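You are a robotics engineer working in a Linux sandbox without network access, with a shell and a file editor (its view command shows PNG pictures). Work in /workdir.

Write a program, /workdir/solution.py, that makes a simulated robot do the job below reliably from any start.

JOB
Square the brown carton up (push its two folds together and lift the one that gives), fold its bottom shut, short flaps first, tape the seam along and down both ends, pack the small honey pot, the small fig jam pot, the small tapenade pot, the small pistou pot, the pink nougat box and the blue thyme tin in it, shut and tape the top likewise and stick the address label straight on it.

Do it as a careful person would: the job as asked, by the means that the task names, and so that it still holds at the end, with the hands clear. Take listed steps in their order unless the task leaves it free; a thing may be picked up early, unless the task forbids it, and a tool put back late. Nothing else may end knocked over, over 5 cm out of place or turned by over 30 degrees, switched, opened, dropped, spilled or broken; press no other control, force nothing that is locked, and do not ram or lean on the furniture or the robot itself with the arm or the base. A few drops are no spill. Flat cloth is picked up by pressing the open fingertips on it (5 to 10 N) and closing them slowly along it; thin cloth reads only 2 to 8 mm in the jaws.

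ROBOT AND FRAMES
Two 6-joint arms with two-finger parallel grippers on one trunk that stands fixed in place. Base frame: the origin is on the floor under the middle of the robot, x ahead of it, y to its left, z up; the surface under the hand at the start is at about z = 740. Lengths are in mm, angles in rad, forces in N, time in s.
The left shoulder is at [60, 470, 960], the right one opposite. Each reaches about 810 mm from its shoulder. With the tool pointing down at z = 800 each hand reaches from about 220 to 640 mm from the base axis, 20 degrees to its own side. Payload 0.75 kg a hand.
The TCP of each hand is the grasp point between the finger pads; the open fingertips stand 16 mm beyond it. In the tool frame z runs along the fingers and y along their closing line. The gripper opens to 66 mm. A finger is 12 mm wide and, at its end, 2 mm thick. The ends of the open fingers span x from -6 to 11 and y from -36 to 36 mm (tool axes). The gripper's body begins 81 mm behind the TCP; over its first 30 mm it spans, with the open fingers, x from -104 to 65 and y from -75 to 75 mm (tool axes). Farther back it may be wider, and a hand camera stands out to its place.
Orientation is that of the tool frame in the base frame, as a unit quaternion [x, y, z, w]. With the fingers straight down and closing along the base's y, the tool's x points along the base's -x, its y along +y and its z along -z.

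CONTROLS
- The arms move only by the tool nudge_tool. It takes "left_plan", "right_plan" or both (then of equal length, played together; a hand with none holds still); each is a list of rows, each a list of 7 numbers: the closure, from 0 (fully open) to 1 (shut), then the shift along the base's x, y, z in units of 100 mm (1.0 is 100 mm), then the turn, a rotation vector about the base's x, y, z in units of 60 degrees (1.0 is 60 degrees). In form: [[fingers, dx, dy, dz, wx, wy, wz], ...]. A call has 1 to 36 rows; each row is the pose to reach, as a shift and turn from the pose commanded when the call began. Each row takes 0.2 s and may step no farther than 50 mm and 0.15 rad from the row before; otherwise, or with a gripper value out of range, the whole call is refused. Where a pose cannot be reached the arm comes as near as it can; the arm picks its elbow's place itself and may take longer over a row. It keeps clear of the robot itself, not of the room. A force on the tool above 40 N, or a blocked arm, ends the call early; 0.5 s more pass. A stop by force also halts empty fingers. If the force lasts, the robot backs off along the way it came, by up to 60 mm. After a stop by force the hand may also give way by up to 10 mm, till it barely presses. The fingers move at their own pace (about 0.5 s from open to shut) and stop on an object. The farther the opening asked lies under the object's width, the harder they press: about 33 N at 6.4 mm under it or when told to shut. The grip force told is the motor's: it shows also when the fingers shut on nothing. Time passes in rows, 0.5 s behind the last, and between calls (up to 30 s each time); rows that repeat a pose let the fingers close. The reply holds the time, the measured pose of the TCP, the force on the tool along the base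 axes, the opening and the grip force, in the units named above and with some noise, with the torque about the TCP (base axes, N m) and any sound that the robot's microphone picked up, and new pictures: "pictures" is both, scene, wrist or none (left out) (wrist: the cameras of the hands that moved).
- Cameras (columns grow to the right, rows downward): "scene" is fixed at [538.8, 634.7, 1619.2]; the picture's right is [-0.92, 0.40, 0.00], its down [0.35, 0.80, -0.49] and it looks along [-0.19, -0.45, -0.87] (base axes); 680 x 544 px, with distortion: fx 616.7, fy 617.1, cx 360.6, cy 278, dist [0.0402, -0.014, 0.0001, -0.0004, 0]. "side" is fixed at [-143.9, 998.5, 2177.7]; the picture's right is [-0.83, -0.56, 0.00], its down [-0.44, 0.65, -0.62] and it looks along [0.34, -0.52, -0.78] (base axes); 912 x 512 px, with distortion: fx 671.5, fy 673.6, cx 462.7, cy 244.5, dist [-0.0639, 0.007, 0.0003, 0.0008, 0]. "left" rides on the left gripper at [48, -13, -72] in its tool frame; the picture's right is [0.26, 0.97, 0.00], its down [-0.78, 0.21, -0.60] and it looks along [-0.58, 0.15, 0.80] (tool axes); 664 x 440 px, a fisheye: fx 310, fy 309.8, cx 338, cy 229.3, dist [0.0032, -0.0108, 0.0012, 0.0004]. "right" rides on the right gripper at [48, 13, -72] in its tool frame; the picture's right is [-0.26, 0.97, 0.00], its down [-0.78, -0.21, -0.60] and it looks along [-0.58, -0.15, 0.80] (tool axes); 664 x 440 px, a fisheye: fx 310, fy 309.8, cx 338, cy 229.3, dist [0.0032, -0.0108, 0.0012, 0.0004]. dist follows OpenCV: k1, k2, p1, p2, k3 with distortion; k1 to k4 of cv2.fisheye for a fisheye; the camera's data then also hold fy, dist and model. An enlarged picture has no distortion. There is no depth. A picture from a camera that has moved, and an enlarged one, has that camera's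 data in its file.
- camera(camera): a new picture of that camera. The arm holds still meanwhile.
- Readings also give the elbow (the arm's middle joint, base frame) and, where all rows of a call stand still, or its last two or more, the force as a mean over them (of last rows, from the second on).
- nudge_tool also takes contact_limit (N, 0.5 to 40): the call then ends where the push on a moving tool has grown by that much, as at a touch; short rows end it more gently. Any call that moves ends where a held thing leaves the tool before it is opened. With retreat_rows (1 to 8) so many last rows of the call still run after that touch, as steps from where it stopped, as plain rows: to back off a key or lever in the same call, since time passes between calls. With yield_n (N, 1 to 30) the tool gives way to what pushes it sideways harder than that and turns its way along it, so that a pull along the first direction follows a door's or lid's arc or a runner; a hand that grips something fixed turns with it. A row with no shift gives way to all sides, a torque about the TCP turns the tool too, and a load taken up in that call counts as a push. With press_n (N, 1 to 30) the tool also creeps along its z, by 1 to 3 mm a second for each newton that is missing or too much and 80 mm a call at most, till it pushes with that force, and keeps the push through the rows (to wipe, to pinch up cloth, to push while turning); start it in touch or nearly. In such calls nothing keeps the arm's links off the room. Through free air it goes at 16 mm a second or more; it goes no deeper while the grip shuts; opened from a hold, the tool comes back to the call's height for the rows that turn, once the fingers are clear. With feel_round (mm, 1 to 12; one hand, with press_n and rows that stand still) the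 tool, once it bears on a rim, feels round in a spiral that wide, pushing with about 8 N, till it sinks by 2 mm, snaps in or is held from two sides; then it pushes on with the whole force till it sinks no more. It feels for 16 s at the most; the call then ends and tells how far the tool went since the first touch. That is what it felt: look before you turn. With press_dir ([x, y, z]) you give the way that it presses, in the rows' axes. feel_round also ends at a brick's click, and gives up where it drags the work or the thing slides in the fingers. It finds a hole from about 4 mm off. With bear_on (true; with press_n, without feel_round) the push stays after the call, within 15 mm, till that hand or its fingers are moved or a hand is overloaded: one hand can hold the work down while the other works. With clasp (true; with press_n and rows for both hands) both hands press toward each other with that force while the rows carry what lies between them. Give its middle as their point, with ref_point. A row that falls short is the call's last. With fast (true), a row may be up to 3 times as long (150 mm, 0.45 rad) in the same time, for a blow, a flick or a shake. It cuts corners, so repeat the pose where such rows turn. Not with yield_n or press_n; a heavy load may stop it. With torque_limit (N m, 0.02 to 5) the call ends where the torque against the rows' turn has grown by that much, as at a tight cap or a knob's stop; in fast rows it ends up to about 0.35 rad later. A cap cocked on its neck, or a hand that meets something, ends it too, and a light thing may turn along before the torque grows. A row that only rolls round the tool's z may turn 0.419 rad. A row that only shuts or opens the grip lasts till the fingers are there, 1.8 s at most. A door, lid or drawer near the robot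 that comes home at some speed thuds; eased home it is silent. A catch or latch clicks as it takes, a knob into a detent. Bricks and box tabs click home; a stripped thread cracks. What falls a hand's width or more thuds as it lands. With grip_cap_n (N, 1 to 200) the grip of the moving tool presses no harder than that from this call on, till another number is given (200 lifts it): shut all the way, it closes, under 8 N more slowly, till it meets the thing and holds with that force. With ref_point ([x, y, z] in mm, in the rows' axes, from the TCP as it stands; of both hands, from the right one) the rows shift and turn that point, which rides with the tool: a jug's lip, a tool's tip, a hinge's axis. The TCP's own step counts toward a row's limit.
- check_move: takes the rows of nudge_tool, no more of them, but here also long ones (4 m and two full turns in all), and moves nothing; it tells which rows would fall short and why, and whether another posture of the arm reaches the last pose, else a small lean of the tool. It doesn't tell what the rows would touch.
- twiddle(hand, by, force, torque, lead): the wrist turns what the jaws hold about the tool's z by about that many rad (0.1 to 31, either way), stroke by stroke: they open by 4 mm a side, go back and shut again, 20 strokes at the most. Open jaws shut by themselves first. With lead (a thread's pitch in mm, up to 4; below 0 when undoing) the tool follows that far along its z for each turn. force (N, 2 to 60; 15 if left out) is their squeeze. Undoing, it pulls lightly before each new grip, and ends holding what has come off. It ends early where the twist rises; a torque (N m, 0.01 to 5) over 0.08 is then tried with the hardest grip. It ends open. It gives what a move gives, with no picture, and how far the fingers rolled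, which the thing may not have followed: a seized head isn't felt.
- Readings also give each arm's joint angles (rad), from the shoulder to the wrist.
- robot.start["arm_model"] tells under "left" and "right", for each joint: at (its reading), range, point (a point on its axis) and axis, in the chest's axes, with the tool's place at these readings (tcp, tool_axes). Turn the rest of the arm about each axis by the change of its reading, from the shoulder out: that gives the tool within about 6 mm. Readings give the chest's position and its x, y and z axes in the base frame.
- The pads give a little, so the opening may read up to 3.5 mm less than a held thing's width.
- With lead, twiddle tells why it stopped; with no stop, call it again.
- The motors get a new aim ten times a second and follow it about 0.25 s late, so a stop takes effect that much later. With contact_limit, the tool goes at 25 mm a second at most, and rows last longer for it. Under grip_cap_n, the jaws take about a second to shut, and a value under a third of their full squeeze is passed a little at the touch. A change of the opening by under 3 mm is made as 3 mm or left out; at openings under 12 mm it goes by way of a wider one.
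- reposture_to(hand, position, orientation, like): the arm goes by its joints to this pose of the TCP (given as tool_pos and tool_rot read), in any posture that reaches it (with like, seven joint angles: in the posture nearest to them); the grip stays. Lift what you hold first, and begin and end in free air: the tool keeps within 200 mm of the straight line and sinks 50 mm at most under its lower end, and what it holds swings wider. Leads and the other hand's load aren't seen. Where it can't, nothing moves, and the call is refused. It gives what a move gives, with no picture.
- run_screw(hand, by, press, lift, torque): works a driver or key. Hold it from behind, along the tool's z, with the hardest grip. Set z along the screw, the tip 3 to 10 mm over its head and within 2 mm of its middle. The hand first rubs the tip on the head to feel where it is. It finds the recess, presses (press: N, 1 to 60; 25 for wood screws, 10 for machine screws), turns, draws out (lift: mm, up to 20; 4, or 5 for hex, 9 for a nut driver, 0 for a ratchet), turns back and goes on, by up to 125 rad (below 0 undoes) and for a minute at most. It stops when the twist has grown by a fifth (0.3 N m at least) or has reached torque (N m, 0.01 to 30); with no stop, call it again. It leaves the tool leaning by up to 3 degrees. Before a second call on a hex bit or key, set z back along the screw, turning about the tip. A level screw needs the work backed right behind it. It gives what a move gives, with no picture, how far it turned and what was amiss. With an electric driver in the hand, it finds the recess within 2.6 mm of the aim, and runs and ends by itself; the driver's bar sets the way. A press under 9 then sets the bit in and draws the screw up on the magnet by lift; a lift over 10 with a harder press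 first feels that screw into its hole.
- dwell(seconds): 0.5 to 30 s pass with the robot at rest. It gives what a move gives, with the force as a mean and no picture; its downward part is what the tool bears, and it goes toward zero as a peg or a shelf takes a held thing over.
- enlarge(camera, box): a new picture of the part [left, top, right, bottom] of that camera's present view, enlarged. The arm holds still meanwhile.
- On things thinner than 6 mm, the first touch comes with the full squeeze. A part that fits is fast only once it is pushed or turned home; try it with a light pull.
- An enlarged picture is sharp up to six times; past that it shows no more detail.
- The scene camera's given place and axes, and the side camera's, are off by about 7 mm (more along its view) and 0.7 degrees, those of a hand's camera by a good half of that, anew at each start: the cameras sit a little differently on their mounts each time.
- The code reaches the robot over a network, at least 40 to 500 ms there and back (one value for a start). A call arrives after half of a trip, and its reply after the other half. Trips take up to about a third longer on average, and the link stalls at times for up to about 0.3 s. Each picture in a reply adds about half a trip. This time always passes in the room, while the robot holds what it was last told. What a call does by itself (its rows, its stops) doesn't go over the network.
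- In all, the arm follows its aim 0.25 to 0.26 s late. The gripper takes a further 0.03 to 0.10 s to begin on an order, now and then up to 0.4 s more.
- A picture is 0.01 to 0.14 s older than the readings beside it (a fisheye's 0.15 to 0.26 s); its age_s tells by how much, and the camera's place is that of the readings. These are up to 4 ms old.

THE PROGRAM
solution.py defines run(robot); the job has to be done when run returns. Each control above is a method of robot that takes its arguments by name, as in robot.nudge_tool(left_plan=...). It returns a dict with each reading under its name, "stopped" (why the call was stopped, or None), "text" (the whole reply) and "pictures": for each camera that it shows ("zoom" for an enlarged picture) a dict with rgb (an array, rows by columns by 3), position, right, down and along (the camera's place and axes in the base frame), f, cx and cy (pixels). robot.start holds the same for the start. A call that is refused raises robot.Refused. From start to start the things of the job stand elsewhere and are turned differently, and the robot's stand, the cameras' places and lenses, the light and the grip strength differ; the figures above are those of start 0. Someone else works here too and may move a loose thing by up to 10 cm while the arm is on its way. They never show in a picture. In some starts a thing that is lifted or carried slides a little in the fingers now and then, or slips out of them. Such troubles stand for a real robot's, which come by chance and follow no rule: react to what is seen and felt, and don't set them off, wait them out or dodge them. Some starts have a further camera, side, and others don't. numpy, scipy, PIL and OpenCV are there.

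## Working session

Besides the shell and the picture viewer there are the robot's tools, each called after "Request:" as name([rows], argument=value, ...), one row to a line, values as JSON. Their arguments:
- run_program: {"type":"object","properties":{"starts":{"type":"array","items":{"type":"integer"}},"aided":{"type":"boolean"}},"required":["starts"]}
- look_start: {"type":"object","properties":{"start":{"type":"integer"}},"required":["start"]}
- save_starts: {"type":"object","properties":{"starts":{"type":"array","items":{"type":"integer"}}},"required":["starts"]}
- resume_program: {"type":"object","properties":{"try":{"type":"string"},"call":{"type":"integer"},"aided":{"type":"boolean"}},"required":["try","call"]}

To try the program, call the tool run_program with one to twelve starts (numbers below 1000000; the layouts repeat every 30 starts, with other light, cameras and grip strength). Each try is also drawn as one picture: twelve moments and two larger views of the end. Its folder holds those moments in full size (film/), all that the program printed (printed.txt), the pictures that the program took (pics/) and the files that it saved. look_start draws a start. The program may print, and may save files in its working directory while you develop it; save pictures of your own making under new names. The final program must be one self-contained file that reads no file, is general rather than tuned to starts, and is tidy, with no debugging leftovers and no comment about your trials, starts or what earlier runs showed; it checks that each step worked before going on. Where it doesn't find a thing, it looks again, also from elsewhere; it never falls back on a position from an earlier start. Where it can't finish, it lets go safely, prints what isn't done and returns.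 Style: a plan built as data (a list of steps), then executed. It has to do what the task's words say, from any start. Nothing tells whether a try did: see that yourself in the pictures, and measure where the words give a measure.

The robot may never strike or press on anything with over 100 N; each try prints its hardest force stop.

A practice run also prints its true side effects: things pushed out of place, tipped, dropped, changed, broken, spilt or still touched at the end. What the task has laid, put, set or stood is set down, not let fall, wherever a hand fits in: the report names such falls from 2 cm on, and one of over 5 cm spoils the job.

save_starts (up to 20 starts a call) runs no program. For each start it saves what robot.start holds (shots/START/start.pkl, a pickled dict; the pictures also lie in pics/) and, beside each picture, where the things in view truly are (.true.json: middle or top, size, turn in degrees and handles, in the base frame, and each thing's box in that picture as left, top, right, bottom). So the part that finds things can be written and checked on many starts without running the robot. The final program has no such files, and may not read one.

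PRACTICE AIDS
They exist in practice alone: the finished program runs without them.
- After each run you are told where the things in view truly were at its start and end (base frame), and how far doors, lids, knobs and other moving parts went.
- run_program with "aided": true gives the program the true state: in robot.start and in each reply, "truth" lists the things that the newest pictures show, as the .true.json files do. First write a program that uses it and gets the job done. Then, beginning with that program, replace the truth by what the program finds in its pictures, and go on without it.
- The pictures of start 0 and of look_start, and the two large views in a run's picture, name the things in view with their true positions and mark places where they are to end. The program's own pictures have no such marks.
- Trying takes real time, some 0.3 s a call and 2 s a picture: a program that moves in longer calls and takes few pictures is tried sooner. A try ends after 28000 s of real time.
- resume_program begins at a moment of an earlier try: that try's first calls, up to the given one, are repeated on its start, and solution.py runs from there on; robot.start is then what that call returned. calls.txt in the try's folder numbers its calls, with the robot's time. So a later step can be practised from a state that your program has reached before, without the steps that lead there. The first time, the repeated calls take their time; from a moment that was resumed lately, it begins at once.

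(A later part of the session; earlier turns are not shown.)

```bash
cd /workdir && cat lib/a_geo.py lib/b_arm.py lib/c_rig.py
```

```text
import copy
from itertools import product

import cv2
import numpy as np
from scipy.optimize import least_squares
from scipy.sparse.csgraph import dijkstra
from scipy.spatial.transform import Rotation

# ---------------------------------------------------------------- geometry (mm, degrees)

X, Y, Z = np.eye(3)
EYE3 = np.eye(3)
HANDS = ('left', 'right')
SIDE = {'left': 1, 'right': -1}
OTHER = {'left': 'right', 'right': 'left'}
TABLE = 740.0


class Trouble(Exception):
    """A step did not work."""


def vec(*a):
    return np.array(a, float)


def norm(v):
    return np.linalg.norm(v, axis=-1)


def unit(v):
    return np.asarray(v, float) / norm(v)[..., None]


def sin(deg):
    return np.sin(np.radians(deg))


def cos(deg):
    return np.cos(np.radians(deg))


def wrap(deg, period=360):
    return (deg + period / 2) % period - period / 2


def heading(v):
    return np.degrees(np.arctan2(v[1], v[0]))


def expm(w):
    return Rotation.from_rotvec(w).as_matrix()


def logm(R):
    return Rotation.from_matrix(R).as_rotvec()


def rot(axis, deg):
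    return expm(unit(axis) * np.radians(deg))


def aim(z, x):
    """Tool axes with the fingers along z and the hand camera's side toward x."""
    z = unit(z)
    x = unit(x - z * np.dot(z, x))
    return np.column_stack([x, np.cross(z, x), z])


def tip_at(p, R, grip=None, tip=(3.5, 0, 16), force=(0, 0, 0)):
    """The waypoint that puts a point of the tool (the fingertips' middle) at p, where it pushes with a force."""
    return p - R @ tip, R, grip, np.r_[force, np.cross(R @ tip, force) / 1000]


def box(lo, hi, origin=np.zeros(3), R=EYE3):
    """A box as (middle, axes, half sizes), from two corners in the frame (origin, R)."""
    lo, hi = vec(*lo), vec(*hi)
    return origin + R @ (lo + hi) / 2, R, abs(hi - lo) / 2


def box_distance(points, b):
    d = np.abs((points - b[0]) @ b[1]) - b[2]
    return norm(np.maximum(d, 0)) + np.minimum(d.max(-1), 0)


def box_skin(b, step=26):
    """Points all over a box's faces."""
    axes = [np.linspace(-1, 1, int(np.ceil(2 * h / step)) + 1) for h in b[2]]
    g = np.stack(np.meshgrid(*axes), -1).reshape(-1, 3)
    return b[0] + (g[abs(g).max(1) == 1] * b[2]) @ b[1].T


# ---------------------------------------------------------------- the arm (joints in rad)

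LIMITS = np.array([[-3.054, 3.054], [-1.815, 1.2217], [0.035, 3.106], [-3.054, 3.054], [-1.8326, 2.199], [-3.054, 3.054]])
UPPER, FORE, HAND = vec(59.55, 0, 300), 300.0, 199.7
# The soft joints: sag per N m of the arm's own weight and of a load, and the width of their friction band.
SAG = np.radians([0, .179, .177, .63, .43, 1])
GIVE = np.radians([.47, .216, .252, .73, 1.55, 5.5])
NO_PUSH = np.zeros(6)
BAND, BAND_PER_NM = np.radians([.27, .158, .325, .138, .08, .28]), np.radians([0, .083, .027, 0, 0, 0])


def hinge(axis, a):
    c, s, R = np.cos(a), np.sin(a), np.zeros(np.shape(a) + (3, 3))
    i, j = (axis + 1) % 3, (axis + 2) % 3
    R[..., axis, axis], R[..., i, i], R[..., j, j], R[..., j, i], R[..., i, j] = 1, c, c, s, -s
    return R


def hand_boxes(side, gap):
    """The gripper in its tool frame."""
    parts = {'rail': box((-17, -76, -73), (19, 76, -102)), 'slide': box((-36, -76, -90), (30, 76, -102)),
             'eye': box((40, -13 * side - 12, -72), (64, -13 * side + 12, -94)), 'wrist': box((-32, -40, -102), (38, 40, -225)),
             'bulge': box((-112, -25, -95), (-78, 25, -139)), 'stem': box((-78, -20, -112), (-32, 20, -139))}
    for s in (-1, 1):
        for k, (z0, z1, x0, x1, y1) in enumerate(((16, 6, -4, 10, 4), (6, -10, -9, 14, 10), (-10, -30, -16, 19, 17), (-30, -73, -26, 27, 25))):
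            parts[f'finger{s}{k}'] = box((x0, s * (gap / 2 + 1.3 * k), z0), (x1, s * (gap / 2 + y1), z1))
    return parts


class Arm:
    """One arm's kinematics, and how its true pose differs from the pose that it reads."""

    def __init__(self, name):
        self.name, self.side = name, SIDE[name]
        self.shoulder = vec(60, 470 * self.side, 960)
        self.signs = vec(-self.side, 1, 1, -self.side, 1, -self.side)
        self.errors = np.zeros(18)  # joint zeros (deg), base shift, base tilt (deg), camera shift, camera turn (deg)
        self.sense, self.trim = np.zeros(6), np.zeros(6)
        self.grip, self.push = 0.0, NO_PUSH
        self.q = self.command = self.goal = self.gap = None
        self.unload()

    def unload(self):
        """Nothing is carried: no load (kg, its middle in the tool's frame) and no cargo (points on its skin)."""
        self.load, self.cargo = None, np.zeros((0, 3))

    def links(self, q):
        """The axes of the six links, the elbow and the wrist; q may hold many postures."""
        R, frames = EYE3, []
        for k, axis in enumerate((2, 1, 1, 2, 1, 2)):
            R = R @ hinge(axis, q[..., k] * self.signs[k])
            frames.append(R)
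        elbow = self.shoulder + frames[1] @ UPPER
        return frames, elbow, elbow + FORE * frames[2][..., 2]

    def read_pose(self, q):
        frames, _, wrist = self.links(q)
        return wrist + HAND * frames[5][..., 2], frames[5]

    def read_joints(self, p, R, near=None):
        """Both wrist postures for a pose as read, or the one nearer to the given joints."""
        w = p - HAND * R[:, 2] - self.shoulder
        upper, bend = norm(UPPER), np.arctan2(UPPER[0], UPPER[2])
        c = (w @ w - upper ** 2 - FORE ** 2) / (2 * upper * FORE)
        if abs(c) > 1:
            raise Trouble(f'the {self.name} hand cannot reach {np.round(p)}')
        turn, e = np.arctan2(w[1], w[0]), np.arccos(c)
        lift = np.arctan2(np.hypot(w[0], w[1]), w[2]) - np.arctan2(FORE * np.sin(e), upper + FORE * np.cos(e)) - bend
        M = (hinge(2, turn) @ hinge(1, lift + e + bend)).T @ R
        both = [vec(turn, lift, e + bend, np.arctan2(s * M[1, 2], s * M[0, 2]), s * np.arccos(np.clip(M[2, 2], -1, 1)),
                    np.arctan2(s * M[2, 1], -s * M[2, 0])) * self.signs for s in (1, -1)]
        return both if near is None else min(both, key=lambda q: abs(q - near)[3:].sum())

    def pose(self, q=None, errors=None):
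        """The true pose of the TCP."""
        e = self.errors if errors is None else errors
        p, R = self.read_pose((self.q if q is None else q) + np.radians(e[:6]))
        tilt = expm(np.radians(e[9:12]))
        return self.shoulder + (p - self.shoulder) @ tilt.T + e[6:9], tilt @ R

    def joints(self, p, R, near=None):
        """The joint readings at which the TCP truly has this pose."""
        e, tilt = self.errors, expm(np.radians(self.errors[9:12]))
        return self.read_joints(self.shoulder + (p - e[6:9] - self.shoulder) @ tilt, tilt.T @ R, near) - np.radians(e[:6])

    def tip(self, point=(0, 0, 16)):
        p, R = self.pose()
        return p + R @ vec(*point)

    def lead(self, q, push=NO_PUSH):
        """The joint aim that brings the soft joints to rest at q while the TCP exerts a force and a torque (N, N m)."""
        F, elbow, wrist = self.links(q)
        origins = np.array([self.shoulder, self.shoulder, elbow, wrist, wrist, wrist])
        axes = np.array([f[:, k] for f, k in zip(F, (2, 1, 1, 2, 1, 2))]) * self.signs[:, None]

        def torque(kg, point, link=5):
            return np.cross(point - origins, axes)[:, 2] * 9.81e-3 * kg * (np.arange(6) <= link)

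        own = (torque(.79, self.shoulder + F[1] @ vec(20, 0, 206), 1) + torque(.32, elbow + 105 * F[2][:, 2], 2)
               + torque(.41, elbow + 250 * F[2][:, 2], 3) + torque(.115, wrist + 46 * F[4][:, 2], 4)
               + torque(.55, wrist + F[5] @ vec(-12, 0, 112)))
        load = torque(self.load[0], wrist + F[5] @ (self.load[1] + HAND * Z)) if self.load else 0
        load = load - np.cross(axes, wrist + HAND * F[5][:, 2] - origins) @ push[:3] / 1000 - axes @ push[3:]
        return q - SAG * own - GIVE * load + (BAND + BAND_PER_NM * abs(own + load)) * self.sense - self.trim

    def boxes(self, q=None):
        """The arm as an obstacle."""
        q = self.q if q is None else q
        p, R = self.pose(q)
        F, elbow, _ = self.links(q)
        parts = [(p + R @ c, R, half) for c, _, half in hand_boxes(self.side, 66 * (1 - self.grip)).values()]
        if len(self.cargo):
            parts.append(box(self.cargo.min(0), self.cargo.max(0), p, R))
        return parts + [box((-30, -42, -30), (30, 42, 325), elbow, F[2]), box((-30, -50, 0), (85, 50, 330), self.shoulder, F[1])]

    def skin(self, q, gap=None):
        """Points all over the hand, its cargo and the forearm, for each posture of q."""
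        gap = 66 * (1 - self.grip) if gap is None else gap
        hand = np.vstack([box_skin(b) for b in hand_boxes(self.side, gap).values()] + [self.cargo])
        p, R = self.pose(q)
        F, elbow, _ = self.links(q)
        fore = box_skin(box((-28, -40, 0), (28, 40, 320)), 45)
        return np.concatenate([p[:, None] + hand @ R.transpose(0, 2, 1), elbow[:, None] + fore @ F[3].transpose(0, 2, 1)], 1)

    def room(self, q, boxes, gap=None):
        """The clearance of each posture of q (rows) from each box (columns)."""
        points = self.skin(q, gap)
        middle = points.mean(1)
        reach = norm(points - middle[:, None]).max(1)
        out = np.array([box_distance(middle, b) - reach for b in boxes]).T
        for k, b in enumerate(boxes):
            near = out[:, k] < 40
            if near.any():
                out[near, k] = box_distance(points[near], b).min(1)
        return out

    def follow(self, poses, q):
        out = []
        for w in poses:
            q = self.joints(w[0], w[1], q)
            out.append(q)
        return np.array(out)

    def posture_for(self, poses):
        """Joints for the first pose from which the others follow well inside the joints' ranges."""
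        def margin(q):
            Q = self.follow(poses, q)
            ends = np.minimum(Q - LIMITS[:, 0], LIMITS[:, 1] - Q)[:, 3:].min()
            jump = abs(np.diff(Q, axis=0, prepend=Q[:1])).max()
            return min(ends, abs(Q[:, 4]).min(), 2.2 - jump, .35) - .02 * abs(q - self.q).max()
        return max(self.joints(*poses[0][:2]), key=margin)

    def route(self, goal, boxes, margin=22):
        """Postures that lead to the goal on straight joint moves, clear of the boxes."""
        ends = np.array([self.q, goal])
        own = np.minimum(margin, self.room(ends, boxes) - 2)

        def free(a, b, first, last):
            t = np.linspace(0, 1, int(abs((b - a) * [3, 3, 3, 1.5, 1.5, 1]).max() / .12) + 3)[:, None]
            Q = a + (b - a) * t
            need = np.full((len(Q), len(boxes)), float(margin))
            p = self.pose(Q)[0]
            for k, used in ((0, first), (1, last)):
                if used:
                    need = np.minimum(need, own[k] + .12 * norm(p - p[-k])[:, None])
            return (self.room(Q, boxes) >= need).all()

        if free(*ends, True, True):
            return [goal]
        rng = np.random.default_rng(0)
        for count in (120, 400):
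            t = np.clip(rng.uniform(-.3, 1.3, (count, 1)), 0, 1)
            spread = rng.uniform(.1, 1, (count, 1)) * [.45, .45, .45, .7, .7, .7]
            nodes = ends[0] + (ends[1] - ends[0]) * t + (rng.normal(size=(count, 6)) - [0, .7, 0, 0, 0, 0]) * spread
            nodes = np.clip(nodes, LIMITS[:, 0] + .1, LIMITS[:, 1] - .1)
            nodes = np.vstack([ends, nodes[self.room(nodes, boxes).min(1) > margin + 3]])
            cost, checked = norm((nodes[:, None] - nodes) * [2, 2, 2, 1, 1, 1]) ** 1.2 + .5, set()
            for _ in range(count):
                length, before = dijkstra(cost, indices=0, return_predecessors=True)
                if np.isinf(length[1]):
                    break
                path = [1]
                while path[0]:
                    path.insert(0, before[path[0]])
                for i, j in zip(path, path[1:]):
                    if (i, j) not in checked and not free(nodes[i], nodes[j], i == 0, j == 1):
                        cost[i, j] = cost[j, i] = np.inf
                        break
                    checked.add((i, j))
                else:
                    return list(nodes[path[1:]])
        raise Trouble(f'no free way for the {self.name} arm')


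# ---------------------------------------------------------------- moving both arms

class Rig:
    """Moves the arms by their true poses. A waypoint is (position, axes[, closure[, push]]); None keeps a part as it is."""

    def __init__(self, robot):
        self.robot, self.last = robot, {}
        self.arms = {h: Arm(h) for h in HANDS}
        self.things = {'table': [box((150, -1000, 600), (1100, 1000, TABLE))],
                       'stand': [box((-200, -620, 700), (165, 620, 833)), box((-290, -60, 833), (-180, 60, 1700))],
                       'shoulders': [box((-65, -65, -127), (65, 65, 30), arm.shoulder) for arm in self.arms.values()],
                       'card': [box((650, -400, TABLE), (900, 200, 1050))]}
        self.note(robot.start)
        self.forget_goals(HANDS)

    def note(self, reply):
        self.last.update(reply)
        for h, arm in self.arms.items():
            R = Rotation.from_quat(self.last[h + '_tool_rot']).as_matrix()
            arm.q = arm.read_joints(vec(*self.last[h + '_tool_pos']), R, np.delete(self.last[h + '_joint angles'], 2))
            arm.gap = self.last[h + '_finger_gap']

    def call(self, name, **args):
        try:
            reply = getattr(self.robot, name)(**args)
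        except self.robot.Refused as why:
            raise Trouble(f'{name} was refused: {why}')
        self.note(reply)
        return reply

    def move(self, name, ends, **args):
        """Call a control that takes the hands to these commanded poses. Notes a stop, and a load that has left the fingers."""
        gaps, stopped = {h: self.arms[h].gap for h in ends}, self.call(name, **args)['stopped']
        for h, command in ends.items():
            self.arms[h].command = command
        if stopped:
            self.call('dwell', seconds=1)
            self.forget_goals(ends)
            for h in ends:
                if self.arms[h].gap < gaps[h] - 8:
                    self.arms[h].unload()
            raise Trouble(f'a move was stopped: {stopped}')

    def forget_goals(self, hands):
        for h in hands:
            arm = self.arms[h]
            arm.command, arm.goal, arm.push = arm.read_pose(arm.q), arm.pose(), NO_PUSH

    def obstacles(self, hand=None, but=()):
        boxes = [b for name, boxes in self.things.items() if name not in but for b in boxes]
        return boxes + (self.arms[OTHER[hand]].boxes() if hand else [])

    def ease(self, hand, poses, but=()):
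        """How well a hand can follow these poses: 0 at best, less the nearer it gets to things or to its joints' ends."""
        arm = self.arms[hand]
        try:
            Q = arm.follow(poses, arm.posture_for(poses))
        except Trouble:
            return -99
        room = arm.room(Q, self.obstacles(but=('table', *but)), 66 * (1 - poses[0][2])).min()
        margins = vec(np.minimum(Q - LIMITS[:, 0], LIMITS[:, 1] - Q).min(), abs(Q[:, 4]).min(), Q[:, 2].min() - .45,
                      1.7 - abs(np.diff(Q, axis=0, prepend=Q[:1])).max(), room / 40)
        return -(np.maximum(0, .4 - margins) ** 2).sum()

    def travel(self, hand, *poses, wrist=None):
        """Go round everything to the first pose, in a posture that suits the others too."""
        arm, grip = self.arms[hand], poses[0][2]
        if grip > arm.grip:
            self.go(**{hand: (None, None, grip)})
        arm.sense[:], arm.trim[:] = 0, 0
        goal = arm.posture_for(poses) if wrist is None else arm.joints(*poses[0][:2])[wrist]
        way = arm.route(goal, self.obstacles(hand))
        while way:
            p = arm.pose(np.linspace(arm.q, way[0], 15))[0]
            if norm(p - np.linspace(p[0], p[-1], 15)).max() > 130 or p[:, 2].min() < min(p[0, 2], p[-1, 2]) - 30:
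                way.insert(0, (arm.q + way[0]) / 2)
                continue
            q = arm.lead(way.pop(0))
            p, R = arm.read_pose(q)
            self.move('reposture_to', {hand: (p, R)}, hand=hand, position=p.tolist(),
                      orientation=Rotation.from_matrix(R).as_quat().tolist(), like=np.insert(q, 2, 0).tolist())
            arm.goal, arm.push = arm.pose(), NO_PUSH
        arm.goal = poses[0][:2]
        if grip < arm.grip:
            self.go(**{hand: (None, None, grip)})

    def rows(self, ways, step, turn, start='goal'):
        """Cut the hands' waypoints into rows that are played together."""
        now = {h: (*getattr(self.arms[h], start), self.arms[h].grip, self.arms[h].push) for h in ways}
        rows = {h: [] for h in ways}
        for k in range(max(map(len, ways.values()))):
            to, turns, n = {}, {}, 1
            for h, way in ways.items():
                w = (*way[min(k, len(way) - 1)], None, None)
                to[h] = tuple(old if new is None else new for old, new in zip(now[h], w))
                turns[h] = logm(to[h][1] @ now[h][1].T)
                n = max(n, norm(to[h][0] - now[h][0]) / step, np.degrees(norm(turns[h])) / turn, norm(to[h][3] - now[h][3]) / 3)
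            for h in ways:
                (p, R, _, push), n = now[h], np.ceil(n)
                rows[h] += [(p + (to[h][0] - p) * t, expm(turns[h] * t) @ R, to[h][2], push + (to[h][3] - push) * t)
                            for t in np.arange(1, n + 1) / n]
            now = to
        return rows

    def go(self, step=25, turn=6, hold=0, limits=None, **ways):
        """Move through waypoints on straight lines."""
        rows = self.rows({h: w if isinstance(w, list) else [w] for h, w in ways.items()}, step, turn)
        commands = {}
        for h in ways:
            arm, commands[h] = self.arms[h], []
            rows[h] += rows[h][-1:] * hold
            q = arm.joints(*arm.goal, arm.q)
            for p, R, grip, push in rows[h]:
                q, old = arm.joints(p, R, q), q
                arm.sense = np.clip(arm.sense + (q - old) / np.radians(.04), -1, 1)
                commands[h].append((*arm.read_pose(arm.lead(q, push)), grip))
        self.watch(rows)
        commands = self.rows(commands, 48, 8.3, 'command')
        for first in range(0, len(commands[h]), 36):
            plans, ends = {}, {}
            for h in ways:
                arm, part = self.arms[h], commands[h][first:first + 36]
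                plans[h + '_plan'] = [[float(grip), *((p - arm.command[0]) / 100).tolist(),
                                       *(logm(R @ arm.command[1].T) / np.radians(60)).tolist()] for p, R, grip, _ in part]
                ends[h], arm.grip = part[-1][:2], part[-1][2]
            self.move('nudge_tool', ends, **plans, **(limits or {}))
        for h in ways:
            self.arms[h].goal, self.arms[h].push = rows[h][-1][:2], rows[h][-1][3]

    def watch(self, rows):
        pass

    def shift(self, hand, by, grip=None, **options):
        self.go(**{hand: (self.arms[hand].goal[0] + by, None, grip, NO_PUSH)}, **options)

    def lag(self, hand, point=(0, 0, 0)):
        """Where a point of the tool is, from where it was sent: a hand that meets something stays behind."""
        (p, R), (goal, axes) = self.arms[hand].pose(), self.arms[hand].goal
        return p - goal + (R - axes) @ point

    def withdraw(self, hand):
        """Let go of anything but a load, and draw the hand back along its fingers or upward till it is clear."""
        arm, boxes, options = self.arms[hand], self.obstacles(hand), []
        p, R = arm.pose()
        squeezing = not len(arm.cargo) and arm.gap > 66 * (1 - arm.grip) + 1
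        self.go(**{hand: (p, R, max(0, 1 - (arm.gap + 12) / 66) if squeezing else arm.grip, NO_PUSH)}, hold=2)
        for way in (-R[:, 2], unit(1.01 * Z - R[:, 2]), Z):
            poses, room = [], []
            while len(poses) < 12 and (not room or room[-1] < 35):
                pose = (p + 20 * way * len(poses), R)
                try:
                    room.append(arm.room(arm.follow([pose], arm.q), boxes).min())
                except Trouble:
                    break
                poses.append(pose)
            options.append((min(room[1:] or room) + min(room[-1], 35) - len(room) / 4, poses[-1]))
        self.go(**{hand: max(options, key=lambda o: o[0])[1]}, step=12)

    def settle(self, *hands):
        """Take out what the hands are off their goals in free air."""
        for h in hands:
            arm = self.arms[h]
            arm.trim += .8 * (arm.q - arm.joints(*arm.goal, arm.q))
        self.go(**{h: (None, None) for h in hands})
```

```bash
cd /workdir && cat lib/d_things.py && sed -n 1,270p lib/g_job.py
```

```text
# ---------------------------------------------------------------- the things

LONG, WIDE, FLAP, CARD = 105.0, 95.0, 96.0, 3.5  # half the inner length and width, flap length, thickness of the card
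RIM, SHORT_RIM = 45.5, 42.0  # creases of the long and the short flaps, from the walls' middle
FLAPS = ('far', 'near', 'left', 'right')
LYING = rot(Y, -90) @ rot(Z, 90)  # on its left wall, with its bottom toward the robot
DOWN = aim(-Z, -X)


class Carton:
    """The carton at rest on the table. Its x runs along the seam and its z to the end that is worked on, whose flaps
    are bent in by the angles upper; those of the other end are open or shut. Skew is its angle out of square."""

    def __init__(self, place, axes, upper=(0, 0, 0, 0), lower=0, skew=0):
        self.axes, self.flaps, self.lower, self.skew = axes, dict(zip(FLAPS, upper)), lower, skew
        self.middle = np.zeros(3)
        self.middle = vec(*place[:2], TABLE - min(c[2] - abs(A[2]) @ half for c, A, half in self.boxes()))

    def but(self, place=None, axes=None, skew=None, **flaps):
        return Carton(self.middle if place is None else place, self.axes if axes is None else axes,
                      {**self.flaps, **flaps}.values(), self.lower, self.skew if skew is None else skew)

    def at(self, *p):
        return self.middle + self.axes @ vec(*p)

    def wall(self, name):
        """A wall's middle, its axes (level, upward, outward) and its half sizes."""
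        lean, s = vec(sin(self.skew), cos(self.skew), 0), 1 if name in ('far', 'left') else -1
        middle, out, half = (LONG * X, vec(lean[1], -lean[0], 0), (WIDE, SHORT_RIM)) if name in FLAPS[:2] else (WIDE * lean, Y, (LONG, RIM))
        axes = np.array([vec(-out[1], out[0], 0) * s, Z, out * s]).T
        return self.at(*s * (middle + out * CARD / 2)), self.axes @ axes, vec(*half, CARD / 2)

    def flap(self, name, angle=None, end=1):
        """The middle of a flap's crease and its axes: along the crease, along the flap, outward."""
        middle, axes, half = self.wall(name)
        axes = axes * [end, end, 1]
        return middle + axes[:, 1] * half[1], axes @ hinge(0, -np.radians(self.flaps[name] if angle is None else angle))

    def boxes(self):
        parts = [self.wall(name) for name in FLAPS]
        for name, (_, _, half) in zip(FLAPS, parts[:4]):
            for crease, axes in (self.flap(name), self.flap(name, self.lower, -1)):
                parts.append((crease + axes[:, 1] * FLAP / 2, axes, vec(half[0] - 3, FLAP / 2, CARD / 2)))
        return parts


def frame(place, z=TABLE):
    """Origin and axes of a level thing at a place (x, y, heading)."""
    return vec(place[0], place[1], z), rot(Z, place[2])


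def flat_boxes(place):
    """The flat carton; its place is that of the wall that lies on the table between y = -105 and 105."""
    return [box((-142, -295, 0), (142, 105, 14), *frame(place))]


# The label's place is its middle, with its free end toward -x.
LABEL_TOP, LABEL_HALF = TABLE + 75, (55, 46)


def feeder_boxes(place):
    return [box((-31, -60, -75), (87, 60, 0), *frame(place, LABEL_TOP)), box((-55, -46, -2), (55, 46, 0), *frame(place, LABEL_TOP))]


# The gun's frame: origin in the roller's middle, x from the handle to the roller, y to the blade's side, z up as it lies.
GUN_LEVEL, GUN_HOLD = TABLE + 29, vec(-198, 33.5, -5)
GUN_GRIP = aim(-cos(20) * Z - sin(20) * X, -X)
GUN_BOXES = [box((-162, 3, -25), (-52, 113, 29)), box((-295, 21, -16), (-167, 46, 16)), box((-178, 10, -29), (-60, 66, -26)),
             box((-60, -8, -29), (12, 27, 25))]
RING = np.array([[cos(a), sin(a), 0] for a in range(0, 360, 10)])
GUN_RIM = np.vstack([RING * 55 + vec(-107, 58, z) for z in (-25, 25)] + [RING * 12 + z * Z for z in (-27, 25)]
                    + [[(-178, 74, -29), (-178, 18, -29), (-10, -4, -29), (-12, 25.5, 25), (-12, 25.5, -27)]]
                    + [[(-295, y, z) for y in (21, 46) for z in (-16, 16)]])


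def gun_boxes(place):
    origin, axes = frame(place, GUN_LEVEL)
    return [(origin + axes @ middle, axes, half) for middle, _, half in GUN_BOXES]


POT = vec(49, 49, 42)
GOODS = {'honey pot': POT, 'fig jam pot': POT, 'tapenade pot': POT, 'pistou pot': POT,
         'nougat box': vec(70, 40, 28), 'thyme tin': vec(62, 45, 34)}
BOARD = TABLE + 8


def good_box(name, place, foot=BOARD):
    half = GOODS[name] * (.45 if GOODS[name] is POT else .5)
    return box((-half[0], -half[1], 0), (half[0], half[1], GOODS[name][2]), *frame(place, foot))

# ---------------------------------------------------------------- the work

class Job(Eyes):
    """The steps of the job. Each looks before it acts, and checks what it has done."""

    holding = False  # whether the left hand lies on the carton's flaps
    labelled = False  # whether the label has been brought to the carton

    def attempt(self, title, method, args):
        """Do a step. If it fails, take the hands back, look at the carton again and try anew. Tells whether it worked."""
        for again in range(4):
            try:
                if again:
                    self.recover()
                getattr(self, method)(**args)
                return True
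            except Trouble as trouble:
                print(f'Could not {title}: {trouble}.')
        return False

    def recover(self):
        free = ['right'] if self.holding else HANDS
        for h in free:
            self.withdraw(h)
        if self.carton and not self.holding:
            self.see_carton('left')

    def give_up(self):
        """Put the tape gun down if it is held, and take the hands away."""
        acts = [(self.put_gun, ())] * (self.arms['right'].load is not None) + [(self.withdraw, (h,)) for h in HANDS] + [(self.park, (HANDS,))]
        for act, args in acts:
            try:
                act(*args)
            except Trouble as trouble:
                print(f'While letting go: {trouble}.')

    def park(self, hands):
        for h in hands:
            self.travel(h, tip_at(vec(340, 340 * SIDE[h], 980), DOWN, 0))

    def pinch_flap(self, hand, pose):
        """Slide the half-open fingers over a flap's edge and shut them on it."""
        self.go(**{hand: (*pose[:2], .5)}, step=16)
        self.go(**{hand: (*pose[:2], 1)}, hold=2)
        if not 1 < self.arms[hand].gap < 6:
            raise Trouble(f'the {hand} hand missed the flap')

    # ------------------------------------------------------------ squaring

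    def squaring(self, place, along, angle, press=0, bend=0, off=(0, 0), up=(0, 0)):
        """Both hands at the folds of the carton, which lay flat at this place and is open by an angle. The right one presses
        toward the wall's foot and bends the creases; the left one holds against it and slides the carton toward the table's middle."""
        origin, axes = frame(place)
        slide = (SQUARED_Y - place[1]) * np.interp(angle, (20, 60), (0, 1))
        force = press * vec(0, cos(angle), -sin(angle)) + bend * vec(0, sin(angle), cos(angle))
        against = force[1] - .4 * force[2] * np.interp(angle, (15, 25, 60, 70, 86), (0, 1, 1, 0, -.5))
        left = vec(along, LONG + CARD * sin(angle) + off[0] + slide, 2.5 + up[0])
        right = vec(along, slide - LONG - 2 * WIDE * cos(angle) - off[1], CARD + 2 * WIDE * sin(angle) + up[1])
        tilts = np.interp(angle, (30, 60, 84), (17, 22, 28)), np.interp(angle, (10, 45, 87, 112), (14, 35, 40, 32))
        return {'left': tip_at(origin + axes @ left, axes @ rot(X, -tilts[0]) @ aim(-Z, -Y), 1, (9, 0, 16), axes @ (-max(against, 0) * Y)),
                'right': tip_at(origin + axes @ right, axes @ rot(X, tilts[1]) @ DOWN, 0, (0, -33, 16), axes @ force)}

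    def squaring_ease(self, place, along):
        way = [self.squaring(place, along, 2, off=(7, 7))] + [self.squaring(place, along, a) for a in (12, 20, 32, 50, 86)]
        rim = box_skin(flat_boxes(place)[0], 15)
        room = min(box_distance(rim, b).min() for b in self.obstacles(but=('table', 'carton')))
        return sum(self.ease(h, [w[h] for w in way], ['carton']) for h in HANDS) - max(0, .4 - room / 40) ** 2

    def slide_flat(self):
        """Slide the flat carton, by two fingertips on it, to where the hands get at both its folds."""
        options = [(vec(x, y, 0), along) for x in (360, 380, 400) for y in range(50, 160, 10) for along in (0, -25)]
        goal, self.along = max(options, key=lambda o: self.squaring_ease(*o) - abs(o[0] - (405, 90, 0)).sum() / 5000 + o[1] / 5000)
        for _ in range(4):
            place = self.see_flat()
            if (abs(place - goal) < (10, 6, 2.5)).all():
                return

            def tips(t, up=0, force=0):
                out = {}
                for h, y in (('left', 20), ('right', -220)):
                    a, b, p = (origin + axes @ vec(0, y, 12 + up) for origin, axes in map(frame, (place, goal, place + t * (goal - place))))
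                    out[h] = tip_at(p, rot(X, -8 * SIDE[h]) @ DOWN, 1, force=force * (.4 * (t > 0) * (b - a) / max(norm(b - a), 5) - Z))
                return out

            for h in HANDS:
                self.travel(h, tips(0, 70)[h], tips(1)[h])
            self.go(**tips(0), step=15)
            self.go(**tips(0, 0, 9))
            self.go(**{h: [tips(t, 0, 9)[h] for t in (.02, .25, .5, .75, 1)] for h in HANDS}, step=8)
            self.go(**{h: [tips(1)[h], tips(1, 70)[h]] for h in HANDS}, step=15)
            self.flat, self.things['carton'] = goal, flat_boxes(goal)
        raise Trouble('the flat carton does not slide into place')

    def square(self):
        """Push the two folds together, lift the right one, and bend the walls on past square so that they stay."""
        def hands(*state, **more):
            return self.squaring(self.flat, self.along, *state, **more)

        def opening(*angles):
            way = [hands(a, np.interp(a, (60, 86, 95, 102, 112, 125), (16, 25, 25, 15, 8, 3)), .089 * min(a, 62) + cos(a)) for a in angles]
            return {h: [w[h] for w in way] for h in HANDS}

        for h in HANDS:
            self.travel(h, hands(2, off=(7, 7), up=(60, 60))[h], *opening(12, 50, 86, 135)[h])
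        self.go(**hands(2, off=(7, 7), up=(6, 5)), step=12)
        self.settle(*HANDS)
        self.go(**hands(2, off=(7, 7)), step=3)
        self.go(**hands(2), step=3)
        self.go(**hands(2, 16), hold=1)
        self.go(**opening(7), step=3, hold=1)
        self.go(**opening(12, 20, 30), step=6)
        if abs(norm(self.arms['left'].tip((9, 0, 16)) - self.arms['right'].tip((0, -33, 16))) - 387) > 7:
            self.go(**hands(30))
            self.go(**{h: [hands(a)[h] for a in (20, 10, 4)] for h in HANDS}, step=10)
            self.go(**{h: [hands(4, off=(8, 8), up=(z, z))[h] for z in (0, 60)] for h in HANDS}, step=10)
            self.slide_flat()
            raise Trouble('the flat carton does not open')
        self.go(**opening(45, 60, 72, 86), step=8)
        self.go(left=hands(86, off=(14, 0), up=(3, 0))['left'], right=opening(94)['right'], step=5)
        self.go(left=[hands(86, off=(y, 0), up=(z, 0))['left'] for y, z in ((18, 45), (95, 150), (190, 230))])
        self.go(right=opening(102, 112, 125, 135.5)['right'], step=8)
        self.call('dwell', seconds=7)
        self.go(right=[hands(a, 0, bend, up=(0, up))['right'] for a, bend, up in ((130, 3, 1), (115, 1, 1), (100, 0, 2), (90, 0, 3), (78, 0, 4))], step=6)
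        self.go(right=hands(76, off=(0, 20), up=(0, 50))['right'], step=12)
        self.expect(Carton((self.flat[0], SQUARED_Y), rot(Z, self.flat[2]) @ LYING))
        if abs(self.see_carton('left').skew) > 18:
            raise Trouble('the carton does not stay square')

    # ------------------------------------------------------------ moving the carton

    def tip(self, place, axes, contact):
        """Clasp the carton by its sides, lift it a little, tip it by a quarter turn and set it down at a place."""
        start = self.carton
        if start.axes[:, 2] @ axes[:, 2] > .7:
            return
        across = np.round(start.axes.T @ Y * .7)
        half, before = abs(across @ vec(LONG, WIDE, 0)) + 1.5, start.axes @ across
        yaw = wrap(heading(axes @ across) - heading(before))
        turn = np.degrees(logm(rot(Z, -yaw) @ axes @ start.axes.T) @ before)
        down = -Z * np.sign(start.axes[2, 2] + axes[2, 2])

        def hands(t, up=0, out=0, force=0):
            carton = start.but(start.middle[:2] + t * (place - start.middle[:2]), rot(Z, yaw * t) @ rot(before, turn * t) @ start.axes)
            p, side, eye = carton.at(*contact) + up * Z, carton.axes @ across, carton.axes @ down
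            lean = 11 * eye[2]
            return {'left': tip_at(p + (half + out) * side, aim(-cos(lean) * side - sin(lean) * eye, eye), 0, force=-force * side),
                    'right': tip_at(p - (half + out) * side, aim(cos(11) * side - sin(11) * Z, -Z), 1, force=force * side)}

        way = [hands(0, 0, 0, 10)] + [hands(t, 15, 0, 10) for t in np.linspace(0, 1, 10)] + [hands(1, 0, 0, 10)]
        for h in HANDS:
            self.travel(h, hands(0, 15, 25)[h], *[w[h] for w in way])
        self.go(**hands(0, 0, 3), step=10)
        self.guesses = [start.but(place, axes)]
        self.go(**way[0])
        self.go(**way[1], step=12)
        self.go(**{h: [w[h] for w in way[2:]] for h in HANDS}, step=12, turn=5)
        self.go(**hands(1))
        self.go(**hands(1, 15, 25), step=10)
        self.expect(self.guesses.pop())
        self.see_carton('left')

    def other_end(self):
        """From here on, work on the end that is still open."""
        self.expect(Carton(self.carton.middle, self.carton.axes @ rot(Y, 180), lower=90))

    def swing(self, place):
        """Take the carton by a long flap and turn it till its seam runs away from the robot."""
        start = self.carton

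        def hand(t, back=0, grip=1, up=0):
            carton = start.but(start.middle[:2] + t * (place - start.middle[:2]), rot(Z, (1 - t) * heading(start.axes[:, 0])))
            crease, axes = carton.flap('left')
            R = carton.axes @ rot(Y, 15 - 37 * t) @ DOWN
            return tip_at(crease + 66 * axes[:, 1] - back * R[:, 2] + up * Z, R, grip)

        self.park(['right'])
        self.travel('left', hand(0, 55, .5), hand(.5), hand(1))
        self.pinch_flap('left', hand(0))
        self.go(left=[hand(t, up=2) for t in np.linspace(0, 1, 6)] + [hand(1)], step=12, turn=4)
        self.go(left=hand(1, 0, .6), hold=2)
        self.go(left=[hand(1, 42, .6), (hand(1, 42)[0] + vec(-20, 50, 10), None)])
        self.expect(start.but(place, EYE3))
        self.see_carton('left')

    def shove(self, hand, place):
        """Push the upright carton sideways to a place with the tips of an open hand."""
        start, s = self.carton, SIDE[hand]

        def at(t, out=0, up=0, force=0):
            axes = rot(Z, heading(start.axes[:, 0]) * max(0, 1 - 2 * t))
            p = np.r_[start.middle[:2] + t * (place - start.middle[:2]), start.middle[2]] + axes @ vec(0, s * (WIDE + CARD + out), 20 + up)
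            return tip_at(p, axes @ aim(vec(0, -s * cos(30), -sin(30)), -Z), 0, (-2, 0, 16), -s * force * Y)

        self.park([OTHER[hand]])
        self.travel(hand, at(0, 25, 25), at(0), at(1))
        self.go(**{hand: [at(0, 5)] + [at(t, force=2) for t in (.25, .5, 1)]}, step=10)
        self.go(**{hand: at(1, 25, 25)})
        self.expect(start.but(place, EYE3))
        self.see_carton(hand)

    # ------------------------------------------------------------ the flaps

    def fold_short(self, most, tilts, lean, aside):
        """Push both short flaps in at once, on past level, so that they stay well bent. The left hand takes the far one.
        Tilts, lean and aside give, over the flaps' angle, how each hand stands to get there."""
        carton = self.carton

        def hand(h, angle, off=3, up=65):
            name = 'far' if h == 'left' else 'near'
            crease, axes = carton.flap(name, angle)
            out, side = carton.wall(name)[1][:, 2], carton.axes[:, 1] * SIDE[h]
            tilt, over, along = (np.interp(angle, (0, 45, 80, most), row[h]) for row in (tilts, lean, aside))
            back = cos(tilt) * (cos(over) * Z + sin(over) * side) + sin(tilt) * out
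            return tip_at(crease + up * axes[:, 1] + off * axes[:, 2] + along * side, aim(-back, -out), 1, (9 if angle < tilt + 45 else 4, 0, 16))

        def both(angles, *more):
            return {h: [hand(h, a, *more) for a in angles] for h in HANDS}

        for h in HANDS:
            self.travel(h, hand(h, 0, 16, 105 if tilts[h][0] < 20 else 80), *both((0, 60, most))[h])
        self.go(**both([0], 14), step=10)
        self.go(**both(np.linspace(0, most, 10)), step=8, hold=1)
        rest = .58 * (most - 9)
        self.go(**both(np.linspace(most, rest - 12, 6)), step=10)
        self.go(**both([rest - 20], 25, 85))
        self.expect(carton.but(far=rest, near=rest, skew=0))
        seen = self.see_carton('left')
        if min(seen.flaps['far'], seen.flaps['near']) < 35:
            raise Trouble('the short flaps do not stay bent')

    def holder(self, x, y, z, force=0, along=0, grip=0):
        """The left hand lying low across the carton's end, its fingertips at this place above the creases."""
        axes = self.carton.axes
        return tip_at(self.carton.at(x, y, RIM + z), axes @ aim(-sin(60) * Y - cos(60) * Z, Z), grip, (0, 0, 16), axes @ vec(along, 0, -force))

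    def fold_long(self, tilt, most, eye):
        """Hold the short flaps down, fold each long flap over them by its end, and leave the left hand lying on both."""
        carton = self.carton

        def presser(z):
            R = carton.axes @ rot(X, max(0, z - 50) * .3) @ aim(-Z, Y)
            return tip_at(carton.at(0, -20 - max(0, z - 65) / 2, RIM + z), R, 0)

        def pinch(h, angle, back=0, grip=1):
            crease, axes = carton.flap(h, angle)
            R = carton.axes @ rot(X, angle * SIDE[h]) @ aim(sin(tilt) * X - cos(tilt) * Z, eye * Z)
            return tip_at(crease + 70 * axes[:, 1] - 78 * carton.axes[:, 0] - back * R[:, 2], R, grip)

        def fold(h):
            first = carton.flaps[h]
            self.travel(h, pinch(h, first, 65, .5), *[pinch(h, a) for a in (first, 40, most)])
            self.pinch_flap(h, pinch(h, first))
            self.go(**{h: [pinch(h, a) for a in np.linspace(first, most, 6)[1:]]}, step=10)

        def on_flap(angle, off=3):
            return self.holder(15, WIDE + 2 - 60 * sin(angle) + off * cos(angle), 60 * cos(angle) + off * sin(angle))

        self.travel('right', presser(120), presser(0))
        self.go(right=[presser(90), presser(65)])
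        self.go(right=presser(-10), step=10)
        self.expect(carton.but(far=96, near=96))
        fold('left')
        rest = .58 * (most - 9)
        self.go(left=[pinch('left', most - 15), pinch('left', rest)], step=10)
        self.go(left=pinch('left', rest, 0, .6), hold=2)
        self.go(left=pinch('left', rest, 65, .6))
        self.expect(self.carton.but(left=rest))
        self.travel('left', on_flap(rest, 50), on_flap(90))
        self.go(left=[on_flap(rest, 8)] + [on_flap(a) for a in np.linspace(rest, 90, 5)] + [self.holder(15, 37, 3, 6)], step=10)
```

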